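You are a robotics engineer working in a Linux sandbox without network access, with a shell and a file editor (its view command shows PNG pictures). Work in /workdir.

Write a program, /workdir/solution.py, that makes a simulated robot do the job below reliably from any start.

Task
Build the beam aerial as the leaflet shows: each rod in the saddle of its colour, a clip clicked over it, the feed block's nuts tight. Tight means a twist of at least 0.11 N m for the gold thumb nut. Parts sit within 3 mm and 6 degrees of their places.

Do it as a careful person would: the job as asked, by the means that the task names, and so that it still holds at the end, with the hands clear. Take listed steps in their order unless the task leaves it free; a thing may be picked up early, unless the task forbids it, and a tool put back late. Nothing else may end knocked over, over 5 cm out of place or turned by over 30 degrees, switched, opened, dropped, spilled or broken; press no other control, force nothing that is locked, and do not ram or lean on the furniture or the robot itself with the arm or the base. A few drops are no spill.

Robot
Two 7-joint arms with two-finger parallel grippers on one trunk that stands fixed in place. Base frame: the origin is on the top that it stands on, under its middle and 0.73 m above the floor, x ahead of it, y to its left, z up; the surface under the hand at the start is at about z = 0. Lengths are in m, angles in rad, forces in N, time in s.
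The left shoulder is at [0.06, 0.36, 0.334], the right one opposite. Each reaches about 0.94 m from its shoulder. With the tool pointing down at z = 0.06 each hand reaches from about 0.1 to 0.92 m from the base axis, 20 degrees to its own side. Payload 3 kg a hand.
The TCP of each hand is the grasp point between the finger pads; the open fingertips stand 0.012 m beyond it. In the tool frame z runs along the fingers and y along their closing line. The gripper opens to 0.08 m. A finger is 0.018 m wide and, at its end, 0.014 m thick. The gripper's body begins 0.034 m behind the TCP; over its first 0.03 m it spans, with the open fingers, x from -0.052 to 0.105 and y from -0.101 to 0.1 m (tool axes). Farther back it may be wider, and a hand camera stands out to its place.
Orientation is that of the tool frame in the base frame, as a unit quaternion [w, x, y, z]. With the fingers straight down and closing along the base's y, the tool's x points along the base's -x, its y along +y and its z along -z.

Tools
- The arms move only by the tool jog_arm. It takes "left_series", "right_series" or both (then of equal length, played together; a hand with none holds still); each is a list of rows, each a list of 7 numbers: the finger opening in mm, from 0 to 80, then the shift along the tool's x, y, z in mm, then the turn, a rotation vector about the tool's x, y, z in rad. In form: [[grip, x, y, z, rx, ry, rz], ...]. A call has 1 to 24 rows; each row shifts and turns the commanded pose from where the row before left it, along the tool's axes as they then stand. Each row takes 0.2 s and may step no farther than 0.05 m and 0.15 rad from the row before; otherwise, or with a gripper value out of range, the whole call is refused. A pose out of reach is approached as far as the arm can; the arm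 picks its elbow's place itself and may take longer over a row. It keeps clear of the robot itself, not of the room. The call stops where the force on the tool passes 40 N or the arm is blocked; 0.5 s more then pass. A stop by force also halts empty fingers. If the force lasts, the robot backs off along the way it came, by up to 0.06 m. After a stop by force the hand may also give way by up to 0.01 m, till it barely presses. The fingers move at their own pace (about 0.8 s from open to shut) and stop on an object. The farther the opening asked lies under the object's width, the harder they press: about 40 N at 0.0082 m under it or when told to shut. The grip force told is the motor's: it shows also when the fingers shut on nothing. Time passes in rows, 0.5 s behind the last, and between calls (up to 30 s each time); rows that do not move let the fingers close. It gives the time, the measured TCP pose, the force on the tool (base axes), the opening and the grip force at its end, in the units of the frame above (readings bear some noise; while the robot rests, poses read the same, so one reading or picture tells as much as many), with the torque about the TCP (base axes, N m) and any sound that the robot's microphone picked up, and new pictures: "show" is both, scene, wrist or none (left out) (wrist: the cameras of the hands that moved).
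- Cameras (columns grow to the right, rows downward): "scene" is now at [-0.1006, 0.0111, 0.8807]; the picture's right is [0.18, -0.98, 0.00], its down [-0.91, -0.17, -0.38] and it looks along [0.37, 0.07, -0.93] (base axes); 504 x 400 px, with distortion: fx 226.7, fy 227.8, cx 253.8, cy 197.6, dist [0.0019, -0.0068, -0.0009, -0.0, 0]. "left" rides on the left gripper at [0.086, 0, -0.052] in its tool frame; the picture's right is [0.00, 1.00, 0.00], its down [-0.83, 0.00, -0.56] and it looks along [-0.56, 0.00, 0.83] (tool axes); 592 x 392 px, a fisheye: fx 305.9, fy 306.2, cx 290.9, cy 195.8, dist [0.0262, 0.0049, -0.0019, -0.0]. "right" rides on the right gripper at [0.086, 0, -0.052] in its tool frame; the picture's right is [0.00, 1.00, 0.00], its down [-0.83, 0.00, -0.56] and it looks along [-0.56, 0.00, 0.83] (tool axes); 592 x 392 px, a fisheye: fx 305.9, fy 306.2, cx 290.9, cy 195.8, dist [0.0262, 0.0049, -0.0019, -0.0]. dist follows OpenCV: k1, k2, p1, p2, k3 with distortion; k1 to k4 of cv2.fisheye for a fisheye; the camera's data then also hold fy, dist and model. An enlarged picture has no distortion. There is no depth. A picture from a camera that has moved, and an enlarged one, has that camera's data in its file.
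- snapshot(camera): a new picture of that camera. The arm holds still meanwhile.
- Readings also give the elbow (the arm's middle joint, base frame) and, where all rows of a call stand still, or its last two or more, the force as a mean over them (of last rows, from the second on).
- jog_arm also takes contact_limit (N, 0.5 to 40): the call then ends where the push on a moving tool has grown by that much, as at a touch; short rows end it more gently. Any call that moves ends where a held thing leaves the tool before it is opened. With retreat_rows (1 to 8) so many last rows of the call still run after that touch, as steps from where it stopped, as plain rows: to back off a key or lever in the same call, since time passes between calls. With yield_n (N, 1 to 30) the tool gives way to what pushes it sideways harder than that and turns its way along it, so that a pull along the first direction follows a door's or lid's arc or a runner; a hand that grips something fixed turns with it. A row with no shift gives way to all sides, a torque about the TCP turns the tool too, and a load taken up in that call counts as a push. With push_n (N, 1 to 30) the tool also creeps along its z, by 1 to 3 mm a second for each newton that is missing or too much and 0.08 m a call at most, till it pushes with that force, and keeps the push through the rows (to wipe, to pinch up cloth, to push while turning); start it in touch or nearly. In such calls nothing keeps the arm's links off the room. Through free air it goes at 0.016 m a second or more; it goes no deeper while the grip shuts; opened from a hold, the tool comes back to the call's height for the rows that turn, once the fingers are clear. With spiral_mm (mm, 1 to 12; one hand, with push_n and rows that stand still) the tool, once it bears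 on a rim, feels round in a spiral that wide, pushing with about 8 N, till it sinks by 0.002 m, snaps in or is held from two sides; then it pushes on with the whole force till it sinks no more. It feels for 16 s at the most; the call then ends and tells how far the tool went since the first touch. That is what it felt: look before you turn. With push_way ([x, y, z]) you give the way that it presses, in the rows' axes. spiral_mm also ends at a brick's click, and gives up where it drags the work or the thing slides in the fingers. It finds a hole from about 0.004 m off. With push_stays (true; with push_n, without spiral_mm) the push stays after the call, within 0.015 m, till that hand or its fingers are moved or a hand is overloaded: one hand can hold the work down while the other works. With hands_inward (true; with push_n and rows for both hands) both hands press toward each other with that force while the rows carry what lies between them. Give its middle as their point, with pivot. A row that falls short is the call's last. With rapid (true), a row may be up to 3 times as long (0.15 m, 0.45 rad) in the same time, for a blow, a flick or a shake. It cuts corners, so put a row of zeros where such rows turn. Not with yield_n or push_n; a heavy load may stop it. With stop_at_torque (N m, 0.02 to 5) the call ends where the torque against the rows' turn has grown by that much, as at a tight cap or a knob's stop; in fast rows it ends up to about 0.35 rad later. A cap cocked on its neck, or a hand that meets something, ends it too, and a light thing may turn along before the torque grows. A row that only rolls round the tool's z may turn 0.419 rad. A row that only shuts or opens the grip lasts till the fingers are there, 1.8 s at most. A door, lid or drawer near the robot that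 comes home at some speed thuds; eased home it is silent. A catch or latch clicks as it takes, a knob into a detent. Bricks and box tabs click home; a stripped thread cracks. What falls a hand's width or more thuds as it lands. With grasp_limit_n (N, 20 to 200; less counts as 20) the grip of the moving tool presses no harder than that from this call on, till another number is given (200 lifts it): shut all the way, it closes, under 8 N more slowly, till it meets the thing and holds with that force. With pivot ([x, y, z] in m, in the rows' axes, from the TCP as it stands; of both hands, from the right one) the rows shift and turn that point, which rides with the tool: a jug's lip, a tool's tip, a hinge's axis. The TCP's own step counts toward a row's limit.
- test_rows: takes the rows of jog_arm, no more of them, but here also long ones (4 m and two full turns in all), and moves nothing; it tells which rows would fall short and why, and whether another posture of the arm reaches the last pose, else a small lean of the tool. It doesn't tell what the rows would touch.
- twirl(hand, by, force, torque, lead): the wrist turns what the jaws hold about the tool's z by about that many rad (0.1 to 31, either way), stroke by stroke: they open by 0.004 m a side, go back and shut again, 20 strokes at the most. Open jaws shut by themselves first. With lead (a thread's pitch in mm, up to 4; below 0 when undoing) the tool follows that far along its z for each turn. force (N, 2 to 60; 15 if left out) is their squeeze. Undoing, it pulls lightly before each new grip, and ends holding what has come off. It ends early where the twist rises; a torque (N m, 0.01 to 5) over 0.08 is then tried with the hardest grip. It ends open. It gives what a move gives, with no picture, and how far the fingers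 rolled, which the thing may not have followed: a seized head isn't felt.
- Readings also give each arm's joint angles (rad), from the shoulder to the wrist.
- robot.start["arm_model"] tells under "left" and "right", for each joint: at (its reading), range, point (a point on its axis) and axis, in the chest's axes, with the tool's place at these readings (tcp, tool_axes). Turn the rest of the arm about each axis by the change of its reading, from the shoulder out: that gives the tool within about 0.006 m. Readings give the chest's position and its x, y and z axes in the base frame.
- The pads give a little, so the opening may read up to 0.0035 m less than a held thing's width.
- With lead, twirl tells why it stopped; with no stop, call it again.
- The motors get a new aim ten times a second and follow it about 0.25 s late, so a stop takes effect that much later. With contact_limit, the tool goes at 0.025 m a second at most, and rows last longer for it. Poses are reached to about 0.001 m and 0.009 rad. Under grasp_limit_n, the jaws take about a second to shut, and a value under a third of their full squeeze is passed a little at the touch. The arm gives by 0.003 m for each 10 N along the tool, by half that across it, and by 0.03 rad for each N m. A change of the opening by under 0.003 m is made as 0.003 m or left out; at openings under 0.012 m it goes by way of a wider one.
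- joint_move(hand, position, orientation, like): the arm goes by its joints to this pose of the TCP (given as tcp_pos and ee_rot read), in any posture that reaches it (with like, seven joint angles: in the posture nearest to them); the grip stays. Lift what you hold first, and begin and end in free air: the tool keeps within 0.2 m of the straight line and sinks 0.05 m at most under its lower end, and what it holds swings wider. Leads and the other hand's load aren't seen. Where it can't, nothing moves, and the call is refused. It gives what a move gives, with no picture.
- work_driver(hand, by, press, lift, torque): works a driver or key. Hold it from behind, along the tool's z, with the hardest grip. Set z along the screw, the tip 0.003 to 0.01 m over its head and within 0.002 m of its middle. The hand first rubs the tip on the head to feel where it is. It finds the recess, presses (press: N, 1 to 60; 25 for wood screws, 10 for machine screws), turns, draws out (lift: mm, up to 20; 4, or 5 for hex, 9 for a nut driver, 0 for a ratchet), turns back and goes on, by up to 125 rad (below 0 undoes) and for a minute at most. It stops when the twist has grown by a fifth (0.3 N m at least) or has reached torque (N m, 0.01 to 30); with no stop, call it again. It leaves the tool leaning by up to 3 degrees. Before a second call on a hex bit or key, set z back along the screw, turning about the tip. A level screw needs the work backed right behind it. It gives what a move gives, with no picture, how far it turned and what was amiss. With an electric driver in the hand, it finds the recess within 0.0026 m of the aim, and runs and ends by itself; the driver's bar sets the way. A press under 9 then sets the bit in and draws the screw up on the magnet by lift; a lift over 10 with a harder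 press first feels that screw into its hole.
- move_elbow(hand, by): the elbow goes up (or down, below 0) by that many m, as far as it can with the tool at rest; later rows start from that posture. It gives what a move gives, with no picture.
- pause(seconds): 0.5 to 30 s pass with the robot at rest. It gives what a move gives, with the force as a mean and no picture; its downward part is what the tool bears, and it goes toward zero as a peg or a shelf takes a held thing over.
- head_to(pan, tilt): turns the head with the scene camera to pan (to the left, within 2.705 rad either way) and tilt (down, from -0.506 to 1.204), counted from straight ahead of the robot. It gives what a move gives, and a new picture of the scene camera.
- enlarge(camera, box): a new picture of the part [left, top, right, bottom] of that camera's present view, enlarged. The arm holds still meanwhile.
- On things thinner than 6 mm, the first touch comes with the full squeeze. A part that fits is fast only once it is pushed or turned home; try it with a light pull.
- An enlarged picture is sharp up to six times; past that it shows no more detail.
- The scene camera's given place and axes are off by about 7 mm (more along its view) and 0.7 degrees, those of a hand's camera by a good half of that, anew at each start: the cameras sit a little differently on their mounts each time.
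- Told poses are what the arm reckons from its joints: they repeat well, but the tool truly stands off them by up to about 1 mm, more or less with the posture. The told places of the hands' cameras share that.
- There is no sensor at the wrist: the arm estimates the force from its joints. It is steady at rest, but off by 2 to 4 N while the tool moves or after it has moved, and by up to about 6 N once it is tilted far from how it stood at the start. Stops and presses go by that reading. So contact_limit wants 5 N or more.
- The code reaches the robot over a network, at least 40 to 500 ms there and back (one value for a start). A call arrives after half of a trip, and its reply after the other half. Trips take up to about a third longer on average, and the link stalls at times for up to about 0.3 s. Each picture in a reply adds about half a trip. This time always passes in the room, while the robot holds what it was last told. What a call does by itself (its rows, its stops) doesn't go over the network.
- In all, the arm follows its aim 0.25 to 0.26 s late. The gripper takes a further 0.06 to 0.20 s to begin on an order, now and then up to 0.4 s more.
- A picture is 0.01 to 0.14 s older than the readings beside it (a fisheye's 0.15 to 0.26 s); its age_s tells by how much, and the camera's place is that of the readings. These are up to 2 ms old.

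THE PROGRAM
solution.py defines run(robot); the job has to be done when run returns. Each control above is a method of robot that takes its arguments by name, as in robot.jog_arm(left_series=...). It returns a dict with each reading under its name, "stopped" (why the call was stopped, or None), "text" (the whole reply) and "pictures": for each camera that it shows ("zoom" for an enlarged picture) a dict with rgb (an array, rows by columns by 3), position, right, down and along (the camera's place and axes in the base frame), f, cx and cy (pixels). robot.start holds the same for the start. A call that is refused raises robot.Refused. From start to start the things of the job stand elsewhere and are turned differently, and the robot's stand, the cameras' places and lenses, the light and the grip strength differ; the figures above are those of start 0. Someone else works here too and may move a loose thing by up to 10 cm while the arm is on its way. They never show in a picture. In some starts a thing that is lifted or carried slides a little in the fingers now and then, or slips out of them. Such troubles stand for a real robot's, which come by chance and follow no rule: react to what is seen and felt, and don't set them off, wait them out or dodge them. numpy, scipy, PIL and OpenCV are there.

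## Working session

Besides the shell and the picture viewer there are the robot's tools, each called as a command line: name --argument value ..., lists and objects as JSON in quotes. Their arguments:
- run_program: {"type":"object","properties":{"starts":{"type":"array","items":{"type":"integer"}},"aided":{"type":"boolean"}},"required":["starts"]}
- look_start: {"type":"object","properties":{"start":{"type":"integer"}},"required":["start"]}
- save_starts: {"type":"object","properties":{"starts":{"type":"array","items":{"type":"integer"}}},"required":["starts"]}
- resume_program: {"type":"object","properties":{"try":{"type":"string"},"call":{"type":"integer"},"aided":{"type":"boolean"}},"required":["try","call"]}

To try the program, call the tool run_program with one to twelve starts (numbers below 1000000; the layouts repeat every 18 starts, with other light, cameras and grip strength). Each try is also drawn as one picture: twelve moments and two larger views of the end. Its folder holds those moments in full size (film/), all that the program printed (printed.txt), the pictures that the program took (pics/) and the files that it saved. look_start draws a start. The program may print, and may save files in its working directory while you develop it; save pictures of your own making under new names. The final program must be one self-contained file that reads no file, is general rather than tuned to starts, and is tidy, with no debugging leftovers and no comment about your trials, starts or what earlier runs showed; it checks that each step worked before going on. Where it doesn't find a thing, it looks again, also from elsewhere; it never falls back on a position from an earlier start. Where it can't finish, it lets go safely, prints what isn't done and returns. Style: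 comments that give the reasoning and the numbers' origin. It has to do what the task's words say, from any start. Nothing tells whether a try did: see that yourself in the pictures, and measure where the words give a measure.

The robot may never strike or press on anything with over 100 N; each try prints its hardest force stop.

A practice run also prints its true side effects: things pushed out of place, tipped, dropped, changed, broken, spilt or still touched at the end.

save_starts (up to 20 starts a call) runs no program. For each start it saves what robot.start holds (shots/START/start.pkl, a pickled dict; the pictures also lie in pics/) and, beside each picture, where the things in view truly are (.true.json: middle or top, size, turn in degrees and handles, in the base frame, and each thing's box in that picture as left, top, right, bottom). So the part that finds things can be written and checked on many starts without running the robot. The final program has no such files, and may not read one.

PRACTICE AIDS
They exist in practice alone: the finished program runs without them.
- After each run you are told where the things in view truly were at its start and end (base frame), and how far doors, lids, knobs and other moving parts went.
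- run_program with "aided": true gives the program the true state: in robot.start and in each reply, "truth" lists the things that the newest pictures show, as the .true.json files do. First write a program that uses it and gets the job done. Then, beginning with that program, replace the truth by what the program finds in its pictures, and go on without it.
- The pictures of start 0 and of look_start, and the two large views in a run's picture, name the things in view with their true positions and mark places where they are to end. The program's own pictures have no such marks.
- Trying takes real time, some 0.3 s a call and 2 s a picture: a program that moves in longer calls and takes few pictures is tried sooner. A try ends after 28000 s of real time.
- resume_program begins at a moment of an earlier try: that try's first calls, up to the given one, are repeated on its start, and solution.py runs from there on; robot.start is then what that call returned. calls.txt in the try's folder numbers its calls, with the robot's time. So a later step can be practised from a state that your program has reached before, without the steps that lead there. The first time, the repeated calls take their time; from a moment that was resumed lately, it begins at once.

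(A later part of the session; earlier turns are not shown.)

```bash
cd /workdir; sed -n 1080,1600p solution.py
```

```text
# ----------------------------------------------------------------------------------------

class Setback(Exception):
    """A step didn't work out; it can be planned anew from how things now stand. The weight
    tells how much that counts towards giving the step up."""

    def __init__(self, what, weight=1):
        super().__init__(what)
        self.weight = weight


class Arm:
    def __init__(self, robot, hand, room):
        self.robot, self.hand, self.room, self.chain = robot, hand, room, room.chains[hand]
        self.sounds = ""  # what the microphone has picked up lately
        self.note(robot.start)
        self.aim, self.opening = self.tcp, min(self.width, 0.08)
        self.lens = robot.start["pictures"][hand]
        self.mount = inverse(self.tcp) @ View(self.lens).told
        self.fix = None  # the camera's true pose in the told one, once calibrated
        self.boom = None  # the boom's pose as this arm reckons it
        self.table = table_colour(self.lens["rgb"])
        self.other = None
        self.park = self.joints
        self.trail = []  # the postures that the arm has come by since it was parked
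        self.arrived, self.stopped = True, None  # how the last move ended
        self.load, self.grip = None, None  # the part held and its pose in the tool frame

    def note(self, reply):
        w, x, y, z = reply[self.hand + "_ee_rot"]
        self.tcp = pose(reply[self.hand + "_tcp_pos"], Rotation.from_quat([x, y, z, w]).as_matrix())
        self.width = reply[self.hand + "_gripper_width"]
        self.joints = np.array(reply[self.hand + "_joint angles"])
        self.sounds += "".join(line for line in reply.get("text", "").splitlines() if "heard" in line)
        return reply

    def outline(self):
        """Points on the hand and on what it holds, in the tool frame."""
        if self.load is None:
            return hand_points(self.opening)
        return np.vstack([hand_points(self.width), carry(self.grip, SKINS[self.load.kind][::4])])

    def solids(self):
        """The hand as its own camera sees it: shapes and poses."""
        halves = [self.tcp, self.tcp @ turn(z=np.pi)]
        return ([(HALF_HAND[:3], T @ shift(y=self.width / 2)) for T in halves]
                + [(HALF_HAND[3:], T) for T in halves])

    def choose_park(self):
        """The idle arm waits high up and as far round to its own side as the wall allows. There
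        it is out of the other arm's way and out of the head's view of the bench."""
        for azimuth in np.arange(80, -61, -10) * DEG * np.sign(self.chain.shoulder[1]):
            at = self.chain.shoulder * [1, 1, 0] + carry(turn(z=azimuth), (0.4, 0, 0.72))
            T = downward(at, azimuth + np.pi / 2)
            found = self.room.wall_gap(carry(T, HAND_POINTS)).min() > 0.06 and self.posture(T)
            if found:
                self.park = found[1]
                return

    def link_gap(self, joints, other_joints):
        """The room left round the links from the elbow on, for a stack of postures. They stay
        above all that lies on the bench."""
        first, second, radius = self.chain.links(joints)
        link = np.array([2, 2, 3, 3, 3, 3, 4, 4, 5, 5])
        share = np.array([0, 1, 0, 0.25, 0.5, 0.75, 0, 1, 0, 1])[:, None]
        points = first[:, link] + share * (second - first)[:, link]
        others = self.other.chain.links(other_joints)
        gap = (np.minimum(self.room.gap(points, others), points[..., 2] - 0.04) - radius[link]).min(1)
        # joint_move keeps the wrist's middle 0.22 m from the axis of the other shoulder.
        wrists = (first[:, 4] + second[:, 4]) / 2
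        return np.minimum(gap, capsule_gap(wrists, others[0][1:2], others[1][1:2], 0.222))

    def posture(self, T, ways=(), spare=0.08):
        """The easiest posture at T from which the arm can follow each way, a list of poses,
        while the other arm is parked. Gives its cost and the joints at the first way's end."""
        chain = self.chain

        def ranked(lasts):
            found = chain.postures(T, lasts)
            found = found[chain.spare(found) > spare]
            strain = chain.strain(found)
            found, strain = found[strain < 5], strain[strain < 5]
            gap = self.link_gap(found, self.other.park) if len(found) else strain
            cost = strain + 0.5 * ramp(gap, 0.03, 0)
            return [(cost[k], found[k]) for k in np.argsort(cost) if gap[k] > 0]

        coarse = ranked(np.arange(chain.low[6], chain.high[6], 4 * DEG))
        if not coarse:
            return None
        fine = ranked(coarse[0][1][6] + np.linspace(-3, 3, 25) * DEG)
        for cost, joints in fine[:1] + coarse[2:14:4]:
            ends = [self.traced(joints, T, way, spare) for way in ways or [[]]]
            if all(end is not None for end in ends):
                return cost, ends[0]
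        return None

    def viewpoint(self, T, spare):
        """As posture, for the open hand at T, which has to be well clear of the big things too."""
        parked = self.other.chain.links(self.other.park)
        clear = self.room.gap(carry(T, hand_points(0.08)), parked).min() > 0.02
        return self.posture(T, spare=spare) if clear else None

    def traced(self, joints, T, way, spare):
        """The joints after jogging from T along the way, or None if something is in the way."""
        passed = [joints]
        for A, B in zip([T, *way], way):
            for step in between(A, B, 0.05, 0.3):
                passed.append(self.chain.follow(passed[-1], step))
                if passed[-1] is None or self.chain.spare(passed[-1]) < spare / 2:
                    return None
        passed = np.array(passed)
        clear = self.link_gap(passed, self.other.park).min() > 0
        return passed[-1] if clear and (not way or self.chain.agility(passed).min() > 0.11) else None

    def route(self, goal, seed=0):
        """Postures that lead to the goal on straight lines in joint space, high enough over the
        bench and clear of the big things, or None."""
        outline, other = self.outline(), self.other.chain.links(self.other.joints)

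        def gap(path):
            tools = self.chain.forward(path)[0]
            points = outline @ tools[:, :3, :3].transpose(0, 2, 1) + tools[:, None, :3, 3]
            height = points[..., 2].min(1) - 0.08
            return np.min([height, self.room.gap(points, other).min(1),
                           self.link_gap(path, self.other.joints)], 0)

        def clear(a, b):
            share = np.linspace(0, 1, int(np.abs(b - a).max() / 0.1) + 6)[:, None]
            # 15 mm to spare, but for the first and last stretch if an end has less.
            need = np.minimum(0.015, np.minimum(ends[0] + 0.02 * norm(a + share * (b - a) - start),
                                                ends[1] + 0.02 * norm(a + share * (b - a) - goal)))
            return all((gap((a + share * (b - a))[k::3]) > need[k::3] - 0.004).all() for k in range(3))

        start = self.joints
        ends = gap(np.array([start, goal]))
        if not seed and clear(start, goal):
            return [goal]
        rng = np.random.default_rng(seed)
        vias = start + rng.uniform(0, 1, (400, 1)) * (goal - start)
        vias += rng.normal(0, 1, vias.shape) * rng.uniform(0.05, 0.7, (400, 1))
        vias = vias.clip(self.chain.low + 0.1, self.chain.high - 0.1)
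        at_ends, tools = (self.chain.forward(joints)[0] for joints in (np.array([start, goal]), vias))
        # A part isn't carried higher or farther out than need be: 0.1 m of detour count as a rad.
        length = norm(tools[:, None, :3, 3] - at_ends[:, :3, 3]).sum(1)
        effort = norm(vias - start) + norm(vias - goal) + 10 * length * bool(self.load)
        upright = tools[:, 2, 2] < at_ends[:, 2, 2].max() + 0.25  # The hand keeps pointing down.
        vias = vias[upright][np.argsort(effort[upright])]
        vias = vias[gap(vias) > 0.02]
        firsts, lasts = [], []
        for via in vias:
            onward, back = clear(start, via), clear(via, goal)
            if onward and back:
                return [via, goal]
            firsts += [via] * onward
            lasts += [via] * back
        for first, last in itertools.product(firsts[:12], lasts[:12]):
            if clear(first, last):
                return [first, last, goal]
        return None

    def swing(self, joints, again=True):
        """Goes to a posture on the straight line in joint space, and tells whether that was allowed.
        Where that line takes the tool 0.2 m off the straight line in space, or 0.05 m under its
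        lower end, joint_move would pick a way of its own; so such a line is gone in halves."""
        start = self.joints
        tools = self.chain.forward(np.linspace(start, joints, 15))[0]
        T, path, halves = tools[-1], tools[:, :3, 3], ((start + joints) / 2, joints)
        if (norm(path - np.linspace(path[0], path[-1], 15)).max() > 0.16
                or path[:, 2].min() < path[[0, -1], 2].min() - 0.03):
            return all(self.swing(half, again) for half in halves)
        try:
            reply = self.note(self.robot.joint_move(
                hand=self.hand, position=T[:3, 3].tolist(), like=joints.tolist(),
                orientation=np.roll(Rotation.from_matrix(T[:3, :3]).as_quat(), 1).tolist()))
        except self.robot.Refused:
            return again and all(self.swing(half, False) for half in halves)
        self.trail.append(start)
        self.arrived = not reply["stopped"] and apart(self.tcp, T)[0] < 0.005
        self.aim = T if self.arrived else self.tcp
        self.check_load()
        if not self.arrived:
            raise Setback(f"the {self.hand} arm was stopped: {reply['stopped']}")
        return True

    def travel(self, joints):
        """Parks the other arm and goes to the posture, if need be by way of its own park."""
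        self.other.retire()
        if not self.move_to(joints):
            self.retire()
            if not self.move_to(joints):
                raise Setback(f"no way for the {self.hand} arm")

    def retire(self):
        """Goes to the park. Where it finds no way there, it first goes back as it came."""
        trail = self.trail[:]
        while not self.move_to(self.park):
            if not (trail and self.swing(trail.pop())):
                raise Setback(f"no way back for the {self.hand} arm")
        self.trail.clear()

    def stands_at(self, joints):
        """Joints 1 and 3 can make up for each other, so it is the links that count."""
        here, there = (self.chain.forward(q) for q in (self.joints, joints))
        return np.abs(here[0] - there[0]).max() < 0.012 and norm(here[1] - there[1]).max() < 0.02

    def is_near(self, T):
        distance, angle = apart(self.tcp, T)
        return distance < 0.025 and angle < 16 * DEG

    def move_to(self, joints):
        """Tells whether the arm got there."""
        if self.stands_at(joints):
            return True
        self.rise()
        routes = (self.route(joints, seed) for seed in range(3))
        return any(route and all(self.swing(via) for via in route) for route in routes)

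    def check_load(self):
        """The thinnest hold, on a rod's shaft, is 6 mm wide."""
        if self.load and self.width < 2 * MM:
            self.room.parts.remove(self.load)
            self.load = None
            raise Setback("the part slipped out of the fingers")

    def rise(self):
        """Goes up to travel height; where the robot stops short of its own body on that way, back
        along the fingers first."""
        for back in (0.0, 0.025, 0.025):
            if raised(self.aim, self.outline())[2, 3] - self.aim[2, 3] < 0.008:
                return
            if back:
                self.go(self.aim @ shift(z=-back), step=0.01, contact_limit=10)
            self.go(raised(self.aim, self.outline()))

    def go(self, *poses, step=0.035, opening=None, still=0, **more):
        """Jogs through the poses, then stands for some rows. Gives the reply; self.arrived
        tells whether the tool got there."""
        if opening is not None:
            self.opening = opening
        moves = []
        for goal in poses:
            for T in between(self.aim, goal, step, 0.12):
                move = inverse(self.aim) @ T
                moves.append([*move[:3, 3] / MM, *rotvec(move)])
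                self.aim = T
        rows = [[float(v) for v in (self.opening / MM, *move)] for move in moves + [[0] * 6] * still]
        for first in range(0, len(rows), 24):  # A call takes 24 rows at the most.
            reply = self.note(self.robot.jog_arm(
                **{self.hand + "_series": rows[first:first + 24]}, **more))
            if reply["stopped"]:
                break
        distance, angle = apart(self.aim, self.tcp)
        self.stopped = reply["stopped"]
        self.arrived = not self.stopped and distance < 2.5 * MM and angle < 1.5 * DEG
        if not self.arrived:
            self.aim = self.tcp  # Rows go on from where the arm stopped.
        self.check_load()
        return reply

    def press(self, force, **more):
        """Pushes straight down and eases off again. Gives the tool's pose under the push."""
        self.go(still=8, push_n=force, push_way=(-self.aim[2, :3]).tolist(), **more)
        pressed = self.tcp
        if not self.stopped:  # A stop has taken the push off already.
            # The arm gives by 0.3 mm to the N, so its aim has gone that much deeper than the tool.
            self.aim = shift(z=-0.3 * MM * force) @ pressed
            self.go(shift(z=-0.5 * MM) @ pressed, step=3 * MM)
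        self.aim = self.tcp
        return pressed

    def jaws(self, opening):
        return self.go(opening=opening, still=1)

    def camera_at(self, T):
        """The hand's camera as it would stand with the tool at T."""
        told = T @ self.mount
        axes = dict(zip(("right", "down", "along", "position"), told[:3].T))
        return View({**self.lens, **axes}, self.fix)

    def look(self, points=None):
        """A picture, enlarged round the points if any are given."""
        if points is None:
            return View(self.robot.snapshot(camera=self.hand)["pictures"][self.hand], self.fix)
        return enlarged(self.robot, self.hand, self.camera_at(self.tcp), points, self.fix)


def enlarged(robot, camera, view, points, fix):
    """A new, square picture of the part of the view that shows the points."""
    pixels = view.project(points)
    low, high = pixels.min(0), pixels.max(0)
    half = np.clip((high - low).max() / 2, view.size[0] / 20, view.size.min() / 2)
    middle = np.clip((low + high) / 2, half, view.size - half)
    frame = [int(v) for v in (*middle - half, *middle + half)]
    return View(robot.enlarge(camera=camera, box=frame)["pictures"]["zoom"], fix)


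# ----------------------------------------------------------------------------------------
# Planning the next move of a part. A part that can be taken from straight above goes to its
# seat. One that lies awkwardly is first moved to open bench; one on its side is tipped upright;
# one that the fingers can't get at, as under the aerial, is raked out with a rod.
# ----------------------------------------------------------------------------------------

PLAY = 10 * MM  # how much wider than the part the jaws open
# A rod's slope in the fingers is unsure by 2 degrees. So a rake's tip is first pressed on the bench,
# which turns the rod between the pads, and then lifted by this much: it would stick if it dragged.
DIP = shift(z=-4 * MM)


class Grasp:
    """A way to take a resting part. gripped is the part's pose once the jaws have shut. If it
    were set down on the same spot, the tool would end at down and the part at rest."""

    def __init__(self, cost, tool, width, opening, gripped, down=None, rest=None):
        self.cost, self.tool, self.width, self.opening = cost, tool, width, min(opening, 0.08)
        self.gripped = gripped
        self.down = tool if down is None else down
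        self.rest = gripped if rest is None else rest
        self.grip = inverse(tool) @ gripped


def fitting_grasps(kind, P):
    """Grasps from above, with the fingertips high enough to clear the seat. The block is taken
    beside its rods, across its width; the others across their x. A slight lean keeps the wrist
    off the shoulder where a saddle stands close before it."""
    if P[2, 2] < 0.9:
        return
    if kind == "block":
        places = [((x, 0, 8), yaw, 0, 28) for x in (-22, 22) for yaw in (90, 270)]
    elif kind == "nut":
        height = 10.5 if aloft(P) else 9  # On its stud it has the block right under it.
        places = [((0, 0, height), yaw, 0, 17.5) for yaw in range(0, 360, 30)]
    else:
        height, width = (10.5, 27) if kind == "clip" else (12.5, 14)
        places = [((0, 0, height), yaw, lean, width) for lean in (0, 14, -14) for yaw in (0, 180)]
    for at, yaw, lean, width in places:
        # It leans about a line 8 mm beyond the TCP, where the pads bear.
        tool = downward(np.array(at) * MM, yaw * DEG) @ about(8 * MM * UP, (0, lean * DEG, 0))
        tool = shift(z=abs(lean) / 10 * MM) @ tool
        yield Grasp(abs(lean) / 35, P @ tool, width * MM, width * MM + PLAY, P)


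def tipping_grasps(kind, P):
    """Grasps that turn a clip or nut by a quarter towards upright. The hand can lean 50 degrees
    with its camera up and 30 with it down before it nears the bench; the part falls the last 10."""
    if P[2, 2] > 0.9 or kind not in ("clip", "nut"):
        return
    if P[2, 2] > -0.9:
        tops = [unit(P[:3, 2] * [1, 1, 0])]
    else:
        tops = [(P @ turn(z=a * DEG))[:3, 1] for a in range(0, 360, 30 if kind == "nut" else 180)]
    middle = P[:3, 3]
    for top, lean in itertools.product(tops, (50 * DEG, -30 * DEG)):
        axis = np.cross(top, UP)
        rest = resting(kind, about(middle, 90 * DEG * axis) @ P)
        tipped = resting(kind, about(middle, 80 * DEG * axis) @ P)
        # The TCP is 17.5 mm up both before and after, which keeps the fingertips 3 mm up.
        at = middle + (17.5 * MM - middle[2]) * UP + (17.5 * MM - rest[2, 3]) * top
        tool = downward(at, bearing(axis) + np.pi * (lean > 0)) @ turn(y=lean)
        width = np.ptp(carry(P, CORNERS[kind]) @ axis)
        yield Grasp(0.2 * (lean < 0), tool, width, width + PLAY, P, tipped @ inverse(P) @ tool, rest)


def holds(kind, P):
    """Where the jaws can hold a part just to move it: cost, place and closing line in the part's
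    frame, width, the most skew in degrees, and how high up the fingertips may be (all in mm)."""
    x, y, z = np.eye(3)
    if kind == "nut" and abs(P[2, 2]) > 0.9:
        return [(0, 0 * x, spun(z, a * DEG)[0], 17.5, 0, 10) for a in range(0, 180, 15)]
    if kind == "nut":
        return [(0, 0 * x, unit(np.cross(P[2, :3], z)), 17.5, 24, 7), (0.3, 0 * x, z, 13, 24, 10)]
    if kind == "clip":  # A pad fits between its legs, so across them it is taken at one leg.
        found = [(0, 0 * x, x, 27, 24, 12)]
        found += [(0.4, s * 11 * x, line, width, 12, 12)
                  for s in (-1, 1) for line, width in ((y, 16), (z, 20.6))]
        return [hold for hold in found if abs(P[2, :3] @ hold[2]) < 0.5]
    if kind == "block":
        return ([(0, s * 24 * x, y, 28, 12, 10) for s in (-1, 1)] + [(0.3, 0 * x, x, 68, 0, 10)]
                + [(0.4 + abs(s) / 100, s * y, x, 6, 36, 7) for s in (-74, -55, -30, 30, 55, 74)])
    end = ROD_LENGTH[kind] / 2 - 8
    return [(0, 0 * x, x, 14, 24, 11)] + [(0.2 + abs(s) / 200, s * y, x, 6, 36, 7)
                                          for s in (-end, -45, -25, 25, 45, end)]


def side_grasps(kind, P):
    """Grasps at the holds, the plainest first. Leaning and rolling keep the hand's wide body off
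    the boom; a skewed grasp turns the part as the jaws shut."""
    places = holds(kind, P)
    choices = [(hold[0] + (lean / 50) ** 2 + (roll / 14) ** 2 + (skew / 24) ** 2, k, flip, lean, roll, skew)
               for k, hold in enumerate(places) for flip in (0, 180) for lean in (0, 18, 34, 48, -15, -28)
               for skew in range(-hold[4], hold[4] + 1, 12) for roll in (0, -5, 5, -9, 9, -13, 13)]
    for cost, k, flip, lean, roll, skew in sorted(choices):
        _, place, line, width, _, highest = places[k]
        at, opening = carry(P, place * MM), max((width + 0.4 * abs(skew)) * MM + PLAY, 0.018)
        # The outer edge of the lower finger, 14 mm thick, starts 2.7 mm over the bench. The upper
        # one of a rolled hand must still come down beside the part as the jaws shut.
        if 2.7 + (14 + opening / MM / 2 + width / 2) * np.sin(abs(roll) * DEG) > highest:
            continue
        tool = (downward(at, bearing(P[:3, :3] @ line) + (flip + skew) * DEG)
                @ turn(x=roll * DEG) @ turn(y=lean * DEG) @ shift(z=-6 * MM))
        tips = carry(tool, hand_points(opening)[HAND_TRAVEL[:, 1] != 0])[:, 2].min()
        tool = shift(z=2.7 * MM - tips) @ tool
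        yield Grasp(cost, tool, width * MM, opening, about(at, skew * DEG * UP) @ P)


def end_grasps(kind, P):
    """A rod close alongside the boom leaves the hand no room across it. It is taken by the ends
    of its hub, with the fingertips 1.2 mm off the shaft; leaning, they cover 5 mm of a corner."""
    for lean, flip in itertools.product((34, 45, -28), (0, 180)) if kind in COLOURS else ():
        tool = downward(P[:3, 3], bearing(P[:3, 1]) + flip * DEG) @ turn(y=lean * DEG)
        yield Grasp(2.0, tool @ shift(z=-16.2 * MM), 22 * MM, 22 * MM + PLAY, P)


def shaft_grasps(kind, P):
    """Grasps square to the shaft of a rod, or of the block's rods, however it leans. Off the bench
    its height is less sure, so the jaws take it 4 mm deeper and open wider."""
    level = resting(kind, lengthwise(P[:3, 3], P[:3, 1] * [1, 1, 0]))
    up = lengthwise(P[:3, 3], P[:3, 1]) @ shift(z=-4 * MM * aloft(P)) @ inverse(level)
    for grasp in side_grasps(kind, level):
        if grasp.width < 0.01 and abs(grasp.tool[:3, 1] @ level[:3, 0]) > 0.9999:
            opening = grasp.opening + 6 * MM * aloft(P)
            yield Grasp(grasp.cost, up @ grasp.tool, grasp.width, opening, P, grasp.tool, level)


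def moving_grasps(kind, P):
    """All grasps that are good enough to move a part, the plainest first."""
    if aloft(P):
        return shaft_grasps(kind, P)
    return heapq.merge(side_grasps(kind, P), end_grasps(kind, P), key=lambda grasp: grasp.cost)


class Move:
    """One pick and place. Ways are lists of poses that start low and end at travel height."""

    def __init__(self, part, arm, grasp, cost, joints, way_in, way_out):
        self.part, self.arm, self.grasp, self.cost, self.joints = part, arm, grasp, cost, joints
        self.way_in, self.way_out = way_in, way_out
        self.seated = None  # the part's pose in the boom's frame, if it goes to its seat
        self.rest = self.way_down = self.way_off = None  # else its next pose on the bench
        self.next_joints = None
        self.sweep = None  # what a rod that serves as a rake does on its way


class Sweep:
    """The tool's poses on an arc that pushes the target to the end; the ways down to the arc and up
    from it; the arm's joints before them."""

    def __init__(self, target, arc, end):
        self.target, self.arc, self.end = target, arc, end
        self.way_in = self.way_out = self.joints = None


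class Planner:
    def __init__(self, room, arms, bench, barred, part, seat):
        self.room, self.arms, self.part, self.kind = room, arms, part, part.kind
        self.seat, self.bench, self.barred = seat, bench, barred
        last = max(k for k, other in enumerate(SEATS) if other.kind == part.kind)
        self.now, self.later = room.cloud(part), room.cloud(part, seats=SEATS[:last])
        self.seatings = {}

    def free(self, way, opening, cloud, margin):
        """Whether the hand can follow the way without touching the bench or what lies on it."""
        if carry(way[0], hand_points(opening))[:, 2].min() < 1.5 * MM:
            return False
        near = cloud.data[cloud.query_ball_point(way[0][:3, 3], 0.17)]
        steps = [way[0]] + [T for A, B in zip(way, way[1:]) for T in between(A, B, 0.012, 0.1)]
        return all(hand_gap(T, opening, near) > margin for T in steps)

    def approach(self, tool, opening, P, cloud, margin):
        """The open hand's way up from a part at P: back along the fingers first, or straight."""
        if hand_gap(tool, opening, carry(P, SKINS[self.kind])) < 1 * MM:
            return None
        for back in (0.025, 0.0) if tool[2, 2] > -0.99 else (0.0,):
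            way = [tool, tool @ shift(z=-back)]
            way.append(raised(way[-1], hand_points(opening)))
            if self.free(way, opening, cloud, margin):
                return way
        return None

    def carried(self, grasp):
        return np.vstack([hand_points(grasp.width), carry(grasp.grip, CORNERS[self.kind])])

    def departure(self, grasp, P, cloud, margin):
        """The way out with the part at P: straight up, or first level out from under the boom, with a
        turn if the part is hemmed in."""
        held = carry(grasp.grip, SKINS[self.kind])
        at_rest = cloud.query(carry(P, SKINS[self.kind]))[0].min()
        # Between two skins the distance reads up to 2.5 mm too long. What lies on top is free.
        need = 0 if P is self.part.pose and aloft(P) else min(margin + 2.5 * MM, at_rest - 0.5 * MM)
        low = shift(z=3 * MM) @ grasp.tool
        for spin, length in itertools.product((0, 20, -20, 40, -40), (0, 0.025, 0.05, 0.08, 0.12)):
            for a in range(0, 360 if length else 1, 30):
                slide = length * (self.room.boom @ turn(z=a * DEG))[:3, 0]
                out = pose(slide) @ about(low[:3, 3], spin * DEG * UP) @ low
                passed = itertools.chain(
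                    (shift(z=z * MM) @ out for z in (36, 24, *range(0, 80, 4))),
                    (T for B in [out] for T in between(low, B, 0.004, 0.03)))
                if all(cloud.query(carry(T, held), distance_upper_bound=0.02)[0].min() > need
                       for T in passed):
                    way = [low, out, raised(out, self.carried(grasp))]
                    if self.free(way, grasp.width, cloud, min(margin, 2 * MM)):
                        return way
        return None

    def reach(self, arm, ways, outlines, easy):
        """The arm's cost and joints for ways that begin at one pose, or None. Where easy, with
        enough in hand that a part some mm off its place can still be reached."""
        other = arm.other.chain.links(arm.other.park)
        for way, outline in zip(ways, outlines):
            points = np.vstack([carry(T, wary(outline)) for T in way])
            if self.room.gap(points, other).min() < 0.012 * easy:
                return None
        found = arm.posture(ways[0][0], [way[1:] for way in ways], 0.2 if easy else 0.12)
        return found if found and found[0] < (1.0 if easy else 3.0) else None

    def takes(self, grasp, P, arms, margin, easy=False, later=False):
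        """A move for each of the arms that can take the part at P with the grasp, now or when the
        part's turn has come."""
        cloud = self.later if later else self.now
        way_in = self.approach(grasp.tool, grasp.opening, P, cloud, margin)
        if way_in is None:
            return []
```

```bash
cd /workdir; sed -n 1600,2130p solution.py
```

```text
            return []
        arms = [arm for arm in arms if norm(grasp.tool[:3, 3] - arm.chain.shoulder) < 0.95
                and not self.barred(arm, grasp.tool)]
        arms = [arm for arm in arms if self.reach(arm, [way_in], [hand_points(grasp.opening)], easy)]
        way_out = arms and self.departure(grasp, P, cloud, margin)
        if not way_out or self.view_of(arms[0], way_in[-1], P) < 0.5:
            return []
        moves, outlines = [], [hand_points(grasp.opening), self.carried(grasp)]
        for arm in arms:
            found = self.reach(arm, [way_in, way_out], outlines, easy)
            if found:
                # Time counts a little: a rad of travel takes 1.5 s.
                cost = grasp.cost + found[0] + 0.1 * np.abs(found[1] - arm.joints).max()
                cost += 0.4 * (not arm.other.stands_at(arm.other.park)) - 0.3 * arm.is_near(way_in[-1])
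                moves.append(Move(self.part, arm, grasp, cost, found[1], way_in, way_out))
        return moves

    def view_of(self, arm, T, P):
        """The share of the part that the camera would see with the tool at T."""
        view, points = arm.camera_at(T), carry(P, SKINS[self.kind][::5])
        things = [(SHAPES[kind], T) for kind, T in self.room.things(self.part)
                  if kind == "boom" or T[2, 3] > 0.03]
        return np.mean(view.shows(view.project(points)) & ~hidden(view.eye, points, things))

    def seating(self, arm, grip):
        """The easiest way for the arm to hold the part over its seat: cost, joints and pose."""
        if self.kind == "nut":  # round, so any grip comes to the same
            grip = inverse(downward(inverse(grip)[:3, 3], 0))
        key = arm.hand, tuple(np.round(grip, 3).ravel())
        if key not in self.seatings:
            found = []
            for yaw in range(0, 360, 90 if self.kind == "nut" else 180):
                tool = self.room.boom @ self.seat.pose @ turn(z=yaw * DEG) @ inverse(grip)
                outline = np.vstack([hand_points(0.04), carry(grip, CORNERS[self.kind])])
                reach = not self.barred(arm, tool) and self.reach(
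                    arm, [[tool, raised(tool, outline)]], [outline], False)
                if reach and reach[0] < 1.5:
                    found.append((*reach, tool))
            self.seatings[key] = found
        return self.seatings[key]

    def fittings(self, P, arms, margin, easy=False):
        """Moves that take the part from P to its seat."""
        for grasp in fitting_grasps(self.kind, P):
            able = [arm for arm in arms if self.seating(arm, grasp.grip)]
            for move in self.takes(grasp, P, able, margin, easy, easy) if able else []:
                cost, move.next_joints, tool = min(
                    self.seating(move.arm, grasp.grip),
                    key=lambda found: found[0] + 0.1 * np.abs(found[1] - move.joints).max())
                move.cost += cost + 0.1 * np.abs(move.next_joints - move.joints).max()
                move.seated = inverse(self.room.boom) @ tool @ grasp.grip
                yield move

    def ready(self, P, arm):
        """Whether the arm can easily get the part further from P."""
        tippings = (move for grasp in tipping_grasps(self.kind, P)
                    for move in self.takes(grasp, P, [arm], 8 * MM, True, True))
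        return any(self.fittings(P, [arm], 8 * MM, True)) or any(self.stage(move, 12) for move in tippings)

    def stage(self, move, tries=200):
        """Finds the move a spot on the bench from which the part is ready to go on, if possible in
        the same hand, unless only the other can get to the seat. Tells whether there is one."""
        arm, grasp = move.arm, move.grasp
        able = any(self.seating(arm, fitting.grip) for fitting in fitting_grasps(self.kind, np.eye(4)))
        first, second = (arm, arm.other) if able else (arm.other, arm)
        here, goal = grasp.rest[:3, 3] * [1, 1, 0], (self.room.boom @ self.seat.pose)[:3, 3]
        spots = self.bench.spots()
        # The hand wants about 0.13 m from tall things and 0.09 m from other parts; an arm is at
        # ease about 0.5 m from its shoulder; and a clip that falls may bounce 0.3 m towards an edge.
        tall = self.later.data[:, 2] > 0.025
        to_tall, to_low = (cKDTree(self.later.data[some, :2]).query(spots[:, :2])[0]
                           for some in (tall, ~tall))
        to_tall = np.minimum(to_tall, capsule_gap(spots, *self.room.trunk) - 0.03)
        effort = (0.4 * norm(spots - here) + 0.3 * norm(spots - goal)
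                  + 0.6 * ramp(to_tall, 0.13, 0.03) + 0.4 * ramp(to_low, 0.09, 0.03)
                  + 0.5 * ramp(self.bench.to_edge(spots), 0.3, 0.1)
                  + 2 * ramp(np.abs(norm((spots - arm.chain.shoulder)[:, :2]) - 0.52), 0.1, 0.6))
        if grasp.rest[2, 2] < grasp.gripped[2, 2] + 0.5:  # It isn't tipped, so its halts led nowhere.
            effort += 0.5 * sum(norm(spots - halt) < 0.12 for halt in self.part.halts)
        yaws = np.arange(-180, 180, 30) * DEG
        effort = effort[:, None] + 0.03 * np.abs(yaws)
        effort += np.random.default_rng(0).uniform(0, 0.25, effort.shape)  # for variety early on
        fallback, tried = None, 0
        for _ in range(min(effort.size, 1500)):
            spot, yaw = np.unravel_index(effort.argmin(), effort.shape)
            effort[spot, yaw] = np.inf
            level = pose(spots[spot], yaws[yaw] * UP) @ pose(-here)
            rest, tool = level @ grasp.rest, level @ grasp.down
            points = carry(rest, SKINS[self.kind][::4])
            gap = self.later.query(points, distance_upper_bound=0.03)[0].min()
            if gap < 0.025 or not self.bench.bears(points):
                continue
            way = self.approach(tool, grasp.opening, level @ grasp.down @ grasp.grip, self.now, 8 * MM)
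            if way is None or self.barred(arm, tool):
                continue
            down = [tool, raised(tool, self.carried(grasp))]
            found = self.reach(arm, [down, way], [self.carried(grasp), hand_points(grasp.opening)], False)
            tried += 1
            effort[norm(spots - spots[spot]) < 0.1] += 0.02  # The search drifts out of a cramped corner.
            if found and found[0] < 2:
                choice = rest, down, way, found[1]
                if self.ready(rest, first):
                    fallback = choice
                    break
                if fallback is None and self.ready(rest, second):
                    fallback = choice
            if tried > (tries / 4 if fallback else tries):
                break
        if fallback:
            move.rest, move.way_down, move.way_off, move.next_joints = fallback
        return bool(fallback)

    def best(self, grasps, margin):
        """The cheapest move with one of the grasps that has a spot to go to."""
        moves = []
        for grasp in grasps:
            if len(moves) > 11 or (moves and grasp.cost > min(move.cost for move in moves) - 0.3):
                break
            moves += self.takes(grasp, self.part.pose, self.arms, margin)
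        return next((move for move in sorted(moves, key=lambda move: move.cost)[:4]
                     if self.stage(move)), None)

    def fitting_move(self, most=3.5):
        moves = [move for move in self.fittings(self.part.pose, self.arms, 3 * MM) if move.cost < most]
        return min(moves, key=lambda move: move.cost, default=None)

    def tipping_move(self):
        return self.best(tipping_grasps(self.kind, self.part.pose), 5 * MM)

    def clearing_move(self):
        return (self.best(moving_grasps(self.kind, self.part.pose), 5 * MM)
                or self.best(moving_grasps(self.kind, self.part.pose), 2 * MM))

    def sweeps(self, grasp, target):
        """Arcs on which the rod's free end pushes the target out into the open, the best first.
        The rod is square to its way, so that the target doesn't slide along it, and its tip reaches
        18 mm past the target. It slopes by 17 degrees, which keeps the hand above the aerial."""
        room, at, found = self.room, target.pose[:3, 3], []
        cloud = room.cloud(self.part, target)
        held, hand = carry(grasp.grip, SKINS[self.kind][::2]), wary(hand_points(grasp.width))
        gap_at_first = min(0.015, cloud.query(at)[0] - MM)

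        def clear(T):
            rod = carry(T, held)
            gaps = (cloud.query(rod, distance_upper_bound=0.02)[0], capsule_gap(rod, *room.trunk),
                    room.wall_gap(rod))
            return (np.min(gaps) > 6 * MM and room.gap(carry(T, hand)).min() > 0
                    and self.free([T], grasp.width, cloud, 5 * MM))

        for yaw, way, radius in itertools.product(range(0, 360, 15), (-1, 1), (0.07, 0.13, 0.25)):
            frame = pose(at * [1, 1, 0], yaw * DEG * UP)  # Its y points to the hand.
            behind = (way * carry(inverse(frame) @ target.pose, CORNERS[target.kind])[:, 0]).min() - 0.011
            tip = frame @ shift(way * behind, -18 * MM, 0.5 * MM) @ turn(x=17 * DEG)
            rod = tip @ shift(y=ROD_LENGTH[self.kind] / 2 * MM)
            start = rod @ turn(z=np.pi * (inverse(grasp.grip)[1, 3] < 0)) @ inverse(grasp.grip)
            arc, end = [], at
            for length in np.arange(0, 0.24 * self.free([DIP @ start], grasp.width, cloud, 3 * MM), 0.01):
                spin = about(carry(frame, (way * behind, radius, 0)), way * length / radius * UP)
                # At 0.13 m from everything tall, a hand can take a part any way round.
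                if (room.leeway(end) > 0.13 or cloud.query(carry(spin, at))[0] < gap_at_first
                        or not clear(spin @ start)):
                    break
                arc, end = arc + [spin @ start], carry(spin, at)
            gain = room.leeway(end) - room.leeway(at)
            if gain > 0.04 and self.bench.bears(end[None]):
                found.append((0.002 * len(arc) - gain, Sweep(target, arc, end)))
        return [sweep for _, sweep in sorted(found, key=lambda pair: pair[0])]

    def raking_move(self, target):
        """A move of the rod, held by one end, that sweeps the target out on its way."""
        def way_up(grasp, tool, cloud):
            there = Grasp(0, tool, grasp.width, grasp.opening, tool @ grasp.grip)
            return self.departure(there, there.gripped, cloud, 4 * MM)

        P, after = self.part.pose, self.room.cloud(self.part, target)
        for grasp in shaft_grasps(self.kind, P):
            if abs(inverse(grasp.grip)[1, 3]) < 0.055:
                continue
            moves = self.takes(grasp, P, self.arms, 4 * MM)
            for sweep in self.sweeps(grasp, target)[:24] if moves else ():
                sweep.way_in = way_up(grasp, sweep.arc[0], self.now)
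                sweep.way_out = way_up(grasp, sweep.arc[-1], after)
                if not (sweep.way_in and sweep.way_out):
                    continue
                way = sweep.way_in[::-1] + sweep.arc[::3] + sweep.way_out
                for move in moves:
                    found = self.reach(move.arm, [way[:1], way], [hand_points(grasp.width)] * 2, False)
                    if found and not self.barred(move.arm, sweep.arc[0]) and self.stage(move):
                        move.sweep, sweep.joints = sweep, found[1]
                        return move
        return None

    def gets_shut_in(self):
        """Whether the steps before the part's turn would make it harder to get at, or it would
        hinder them."""
        P = self.part.pose
        if aloft(P):
            return True
        if self.room.cloud(*self.room.loose(), seats=SEATS).query(carry(P, SKINS[self.kind]))[0].min() > 0.13:
            return False

        def plainest(most, later):
            grasps = itertools.takewhile(lambda grasp: grasp.cost < most, moving_grasps(self.kind, P))
            return next((grasp.cost for grasp in grasps
                         if self.takes(grasp, P, self.arms, 5 * MM, later=later)), None)

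        cost = plainest(2.5, False)
        return cost is None or plainest(max(0.6, cost + 0.2), True) is None


# ----------------------------------------------------------------------------------------
# Looking: the boom and the leaflet first, then the cameras' errors, then the parts.
# ----------------------------------------------------------------------------------------

SADDLES = [solid for solid in SHAPES["boom"] if solid.stuff in COLOURS and solid.reach > 0.02]
BOOM_ROOM = box((-258, 232), 30, (30, WALL), "pale")
MOSAIC_ZOOM = 4  # gives about a pixel to the mm on the bench
# Big and gaudy parts are looked for first, so that a rod's tip isn't taken for a nut, nor its
# shaft for a clip. Each has the stuff and the size of the blob that gives it away.
MARKS = {"block": ("black", 0.03), **{colour: (colour, 0.016) for colour in COLOURS},
         "nut": ("gold", 0.016), "clip": ("steel", 0.024)}
# A find's worth is its score times the share of its outline that a fit bears out. That is 0.5
# to 0.8 for a part in plain view, about 0.25 in glaring sun, and under 0.3 for a stray blob.
SURE, DOUBTFUL = 0.33, 0.17
# The space round the aerial, in the boom's frame, in which a dropped rod can come to lean on it.
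AIR = np.moveaxis(np.mgrid[-0.37:0.35:0.004, -0.15:0.15:0.004, 0:0.14:0.004], 0, -1)


def lying(kind):
    """The ways a part can lie on the bench, the likeliest first, each at all its yaws."""
    if kind == "clip":  # on its side, its legs, its back or one leg
        ways = [((90, 0), 360, 15), ((0, 0), 180, 15), ((180, 0), 180, 15), ((0, 90), 360, 15)]
    elif kind == "nut":
        ways = [((0, 0), 1, 1), ((180, 0), 1, 1), ((90, 0), 360, 20)]
    else:
        ways = [((0, 0), 180, 4)]
    return [[resting(kind, turn(z=yaw * DEG) @ turn(x * DEG, y * DEG)) for yaw in range(0, span, step)]
            for (x, y), span, step in ways]


LYING = {kind: lying(kind) for kind in MARKS}


def level_spread(length, angle):
    return [length, length, 0, 0, 0, angle]


def tinted(survey, kind, T):
    """How far, from 0 to 1, the colours bear out a find by edges. The sun leaves a part its
    colour only on the sides, a tenth of what is seen; in shade a clip's back can look black."""
    stuff = SHAPES[kind][0].stuff
    solids = [solid for solid in SHAPES[kind] if solid.stuff == stuff]
    own, *others = survey.shares(solids, T, [stuff, *COLOURS])
    if stuff in ("steel", "black"):
        return ramp(own, 0.1, 0.25)
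    return ramp(own, 0.02, 0.12) * (own > 0.8 * max(others))


def identify(survey, kind, centre, slack, favoured=None):
    """The worth and the pose of the best find of that kind near the centre, by its colours or,
    if these leave doubt, by its edges. Of two ways of lying that look alike, the favoured
    pose's wins, or else the likeliest."""
    solids, best = SHAPES[kind], (0.0, None)
    up = (LYING[kind][0][0] if favoured is None else favoured)[2, :3]
    for way in (survey.match, survey.trace):
        matches = [way(solids, poses, centre * [1, 1, 0], slack) for poses in LYING[kind]]
        for score, T in matches:
            if score < max(0.28, 0.72 * max(score for score, _ in matches)):
                continue
            angle = {"clip": 14, "nut": 14 * (abs(T[2, 2]) < 0.5)}.get(kind, 4) * DEG
            for size in (1, 0.4):
                T, share = fit(survey.view, solids, T, level_spread(3.5 * MM * size, angle * size),
                               blockers=survey.blockers)
            if way == survey.trace:  # Edges are thin, so it is the fitted pose's score that counts.
                score = way(solids, [T], np.zeros(3), MM)[0] * tinted(survey, kind, T)
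            alike = np.abs(T[2, :2] ** 2 - up[:2] ** 2).max() < 0.5 or kind == "nut"
            worth = score * share * (1.0 if alike and abs(T[2, 2] - up[2]) < 0.5 else 0.92)
            best = max(best, (worth, T), key=lambda found: found[0])
        if best[0] > 0.55:
            break
    return best


def overlaps(kind, T, things):
    """Whether a part at T would reach into one of the things by more than a fit's error."""
    return any(solid.gap(carry(inverse(P) @ T, SKINS[kind])).min() < -4 * MM
               for solids, P in things for solid in solids)


def place_boom(view, table, guess, blockers):
    """The boom's pose in the view of a camera that may be 30 mm off, and the share found."""
    turns = [turn(z=bearing(guess[:3, 0]) + a * DEG) for a in (-2, -1, 0, 1, 2)]
    T = Survey(view, table).match(SADDLES, turns, guess[:3, 3] * [1, 1, 0], 0.032, 2 * MM)[1]
    for length, angle in ((10 * MM, 1.5 * DEG), (2 * MM, 0.7 * DEG)):
        T, share = fit(view, SHAPES["boom"], T, [length] * 3 + [angle] * 3, blockers=blockers)
    return T, share


def distance_to(cells):
    return 0.01 * cv2.distanceTransform((~cells).astype(np.uint8), cv2.DIST_L2, 3)


class Bench:
    """A map of the bench in cells of 10 mm, with the boom in its middle."""

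    def __init__(self, room):
        self.room = room
        steps = np.arange(-100, 100) * 0.01
        self.cells = carry(room.boom, np.stack(np.meshgrid(steps, steps, [0]), -1)[:, :, 0])
        self.bare, self.taken, self.top = np.zeros((3, *self.cells.shape[:2]), bool)
        self.free = None  # how far round each cell a part can be set down

    def index(self, points):
        local = carry(inverse(self.room.boom), points)
        return tuple(np.rint(local[..., k] / 0.01 + 100).astype(int).clip(0, 199) for k in (1, 0))

    def shown(self, survey):
        """The cells that are near enough, and seen steeply enough, to find a part on them."""
        sight = self.cells - survey.view.eye
        return ((survey.view.f[0] / norm(sight) > 650) & (unit(sight)[..., 2] < -0.45)
                & (survey.at("seen", self.cells) > 0.99))

    def note_top(self, survey):
        """The top is the rectangle round the broad bare stretches that hang together at the boom.
        The bench's pale rim, widened to a cell, parts it from brown things beyond."""
        maps, view = survey.maps, survey.view
        size = int(0.006 * view.f[0] / view.eye[2]) * 2 + 1
        maps["bare"] = cv2.erode(np.maximum(maps["table"], 1 - maps["seen"]), np.ones((size, size)))
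        self.bare |= (self.shown(survey) & (survey.at("bare", self.cells) > 0.5)
                      & (self.room.wall_gap(self.cells) > 0))
        labels = cv2.connectedComponents((distance_to(~self.bare) > 0.025).astype(np.uint8))[1]
        rows, columns = np.nonzero(np.isin(labels, labels[70:130, 70:130]) & (labels > 0))
        self.top[rows.min() - 2:rows.max() + 3, columns.min() - 2:columns.max() + 3] = True

    def note_clutter(self, survey):
        """Takes in a survey from which all known things are hidden. Strange things are those that
        are left, if they are bigger than a part that is still to be found."""
        room = self.room
        plain = survey.at("table", self.cells) + survey.at("pale", self.cells)
        self.taken |= self.shown(survey) & (plain < 0.3)
        strange = self.taken & ~self.bare & (distance_to(~self.top) > 0.015)
        known = cKDTree(np.vstack([carry(T, SKINS[kind])[:, :2] for kind, T in room.things()]))
        strange[strange] = known.query(self.cells[strange][:, :2])[0] > 0.03
        _, labels, stats, _ = cv2.connectedComponentsWithStats(strange.astype(np.uint8))
        strange &= stats[labels, cv2.CC_STAT_AREA] > 20
        room.clutter = np.vstack([self.cells[strange] + z * UP for z in (0.01, 0.03, 0.05, 0.07)])
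        # Holes of up to 50 mm are where known parts lay. Keep well off edges and strange things.
        level = distance_to(distance_to(self.bare) > 0.026) > 0.026
        self.free = np.minimum(distance_to(~level), distance_to(strange | ~self.top) - 0.07)

    def spots(self):
        return self.cells[::3, ::3][self.free[::3, ::3] > 0.045]

    def to_edge(self, points):
        return distance_to(~self.top)[self.index(points)]

    def bears(self, points):
        return self.free[self.index(points)].min() > 0.015


class Sight:
    def __init__(self, robot, room, arms):
        self.robot, self.room, self.arms = robot, room, arms
        self.scene, self.fix = robot.start["pictures"]["scene"], None
        self.table = table_colour(self.scene["rgb"])
        self.bench = None
        self.phantoms = []  # kinds and places of finds that a close look didn't bear out
        self.glimpses = collections.deque(maxlen=5)  # the latest views since a part was moved

    def turn_head(self, pan, tilt):
        self.scene = self.robot.head_to(pan=pan, tilt=tilt)["pictures"]["scene"]
        self.table = table_colour(self.scene["rgb"])

    def survey(self, view, arm=None, without=None):
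        """The survey of the head's view or the arm's, less the robot and all known things."""
        survey = Survey(view, arm.table if arm else self.table)
        links = [[column[:5 if each is arm else 7] for column in each.chain.links(each.joints)]
                 for each in self.arms]
        survey.hide([], 0, [np.concatenate(column) for column in zip(*links)])
        survey.hide([], 0 if without else 14 * MM, self.room.trunk)
        survey.hide(self.room.solids(without), 2.5 * MM)
        survey.hide(arm.solids() if arm else [], 1 * MM)
        return survey

    def find_fixtures(self):
        """Finds the boom and the leaflet in the head's picture, turning the head if need be. That
        is good to 20 mm before the camera is calibrated, which is enough to move the arms."""
        room = self.room
        for head in (None, (0, 1.2), (0.5, 1.0), (-0.5, 1.0)):
            if head:
                self.turn_head(*head)
            survey = Survey(View(self.scene, self.fix), self.table)
            score, boom = find_boom(survey)
            if score < 0.3:  # A stray blob of one colour gives a sixth.
                continue
            room.boom = boom if self.fix is None else room.boom
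            turns = [turn(z=bearing(boom[:3, 0]) + a * DEG) for a in range(-12, 13, 3)]
            T = boom @ shift(y=0.2)  # It stands somewhere behind the boom and faces it.
            for slack in (0.24, 0.03):
                score, T = survey.match(SHAPES["leaflet"], turns, T[:3, 3], slack, 6 * MM)
            if score > 0.3:
                room.leaflet = fit(survey.view, SHAPES["leaflet"], T, level_spread(0.015, 3 * DEG))[0]
                return
        raise Setback("the boom and the leaflet aren't to be seen")

    def calibrate_hand(self, arm):
        """Looks at the boom from four sides, two heights and both ends; that tells the camera's
        error on its mount from the boom's pose."""
        room, stands = self.room, []
        for side in range(4):
            choices = []
            for x in (-0.14, -0.05, 0.04, 0.12):
                T = downward(carry(room.boom, (x, 0, 0.13 + 0.07 * (side % 2))),
                             bearing(room.boom[:3, 0]) + side * np.pi / 2)
                found = arm.viewpoint(T, spare=0.2)
                if found:
                    choices.append((found[0] + (2 if side < 2 else -2) * x, found[1]))
            stands += sorted(choices, key=lambda pair: pair[0])[:1]
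        seen = []
        for _, joints in sorted(stands, key=lambda pair: -pair[1][6]):
            try:
                arm.travel(joints)
            except Setback:
                continue
            along = (arm.tcp - room.boom)[:3, 3] @ room.boom[:3, 0]
            view = arm.look(carry(room.boom, [(along + x, 0, 0.05) for x in (-0.11, 0.11)]))
            arm.table = table_colour(view.rgb)
            T, share = place_boom(view, arm.table, room.boom, arm.solids())
            if share > 0.4:
                seen.append((view, T, arm.solids()))
        if len(seen) < 2:
            raise Setback(f"the {arm.hand} hand's camera doesn't see the boom")
        arm.fix, arm.boom = calibrate(*zip(*seen))

    def mosaic(self):
        """The head's view of the bench within the arms' reach, put together from enlarged tiles."""
        view = View(self.scene, self.fix)
        ground = np.array([(x, y, z) for x in np.arange(-0.06, 0.9, 0.02)
                           for y in np.arange(-0.74, 0.75, 0.02) for z in (0, 0.04)])
        ground = ground[(self.room.wall_gap(ground) > 0) & (norm(ground) < 0.9)]
        pixels = view.project(ground).clip(0, view.size - 1)
        low, high = pixels.min(0), pixels.max(0)
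        focal = MOSAIC_ZOOM * view.f[0]
        centre, size = MOSAIC_ZOOM * (view.centre - low), (MOSAIC_ZOOM * (high - low)).astype(int)
        lens = {name: self.scene[name] for name in ("position", "right", "down", "along")}
        lens.update(f=focal, cx=centre[0], cy=centre[1], rgb=np.zeros((size[1], size[0], 3), np.uint8))
        flat = (np.stack(np.meshgrid(*map(np.arange, size)), -1) - centre) / focal
        points = carry(view.told, np.dstack([flat, np.ones(size[::-1])]))
        counts = np.ceil(size / view.size[0]).astype(int)
        for index in itertools.product(*map(range, counts)):
            first, last = size * index // counts, size * np.add(index, 1) // counts
            # Tiles overlap a little, since the enlarged picture is free of the lens's distortion.
            frame = np.r_[low + first / MOSAIC_ZOOM - 4, low + last / MOSAIC_ZOOM + 4]
            frame = frame.clip(0, np.tile(view.size, 2)).astype(int).tolist()
            tile = View(self.robot.enlarge(camera="scene", box=frame)["pictures"]["zoom"])
            part = np.s_[first[1]:last[1], first[0]:last[0]]
            lens["rgb"][part] = cv2.remap(tile.rgb, tile.project(points[part]).astype(np.float32), None,
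                                          cv2.INTER_CUBIC, borderMode=cv2.BORDER_REPLICATE)
        return View(lens, self.fix)

    def overview(self):
        """Parks the arms and looks for the missing parts from the head. The first time, the
        boom, whose pose the hands have measured, calibrates the head's camera."""
        for arm in self.arms:
            arm.retire()
        self.turn_head(0, 1.2)
        view = self.mosaic()
        if self.bench is None:
            T, share = place_boom(view, self.table, self.room.boom, [])
            self.fix = calibrate([view], [T], [[]], self.room.boom)[0] if share > 0.4 else np.eye(4)
            view = View(view.picture, self.fix)
            self.bench = Bench(self.room)
        self.find_fixtures()
        return self.gather(self.survey(view))

    def missing(self, kind):
        return sum(seat.kind == kind for seat in SEATS) - sum(part.kind == kind for part in self.room.parts)

    def within_reach(self, points):
        """The robot stands at the bench's front edge, and an arm reaches 0.94 m. The leaflet's
        pale corners would pass for clips."""
        room = self.room
        reach = np.min([norm(points - arm.chain.shoulder) for arm in self.arms], 0)
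        return ((points[..., 0] > -0.03) & (reach < 0.94) & (room.wall_gap(points) > 0)
                & (capsule_gap(points, *room.trunk) > -0.01)
                & (LEAFLET_ROOM.gap(carry(inverse(room.leaflet), points + 5 * MM * UP)) > 5 * MM))

    def close_up(self, arm, kind, T, without=None):
        """The survey of an enlarged picture of a part at T, by the arm's camera or the head's."""
        corners = carry(T, CORNERS[kind])
        points = np.vstack([corners + 0.018 * way for way in np.r_[np.eye(3)[:2], -np.eye(3)[:2]]])
        view = arm.look(points) if arm else enlarged(
            self.robot, "scene", View(self.scene, self.fix), points, self.fix)
        return self.survey(view, arm, without)

    def take_finds(self, survey, arm, kind, places, slack):
        """Notes the missing parts of a kind that lie at the places. A doubtful find gets a
        second look, enlarged, which is sharper and is exposed for that spot."""
        finds = [identify(survey, kind, place, slack) for place in places]
        done, looks = [part.pose[:3, 3] for part in self.room.loose(kind)], 0
        for worth, T in sorted(finds, key=lambda found: -found[0]):
            if worth < DOUBTFUL or not self.missing(kind):
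                break
            at, seen = T[:3, 3], survey
            # At the picture's border, any sliver of a bigger thing would pass for a part.
            framed = survey.view.shows(survey.view.project(carry(T, CORNERS[kind].clip(-0.02, 0.02)))).all()
            if not (framed and self.within_reach(at)) or any(norm(other - at) < 0.016 for other in done):
                continue
            done.append(at)
            strikes = sum(other == kind and norm(place - at) < 0.012 for other, place in self.phantoms)
            need = SURE + 0.11 * strikes
            if looks < 4 and not (worth > need + 0.1 and survey.on_bench(SHAPES[kind], T)):
                looks, seen = looks + 1, self.close_up(arm, kind, T)
                worth, T = identify(seen, kind, at, 0.012)
            if worth > need and seen.on_bench(SHAPES[kind], T) and self.within_reach(T[:3, 3]):
                self.room.parts.append(Part(kind, T))
                survey.hide([(SHAPES[kind], T)], 2.5 * MM)

    def find_aloft(self, kind):
        """Notes a rod or the block that has fallen onto the aerial. One view can't tell its height
        and tilt, so it takes several to place its coloured ends. Its edges then tell its roll."""
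        things = self.room.solids()
        ends = [solid for solid in SHAPES[kind] if solid.stuff in COLOURS and solid.middle[1] > 0.02][0]
        spots = coloured_spots(self.glimpses, ends.stuff, things, carry(self.room.boom, AIR))
        best = 0.0, None
        for a, b in itertools.combinations(spots, 2):
            T = lengthwise((a + b) / 2, b - a)
            if not aloft(T) or abs(norm(b - a) / 2 - ends.middle[1]) > 0.4 * ends.reach:
                continue
            views = [view for view, _ in self.glimpses if view.shows(view.project(T[:3, 3]), 10)]
            spread = [2 * MM] * 3 + [1.5 * DEG, 15 * DEG, 1.5 * DEG]
```

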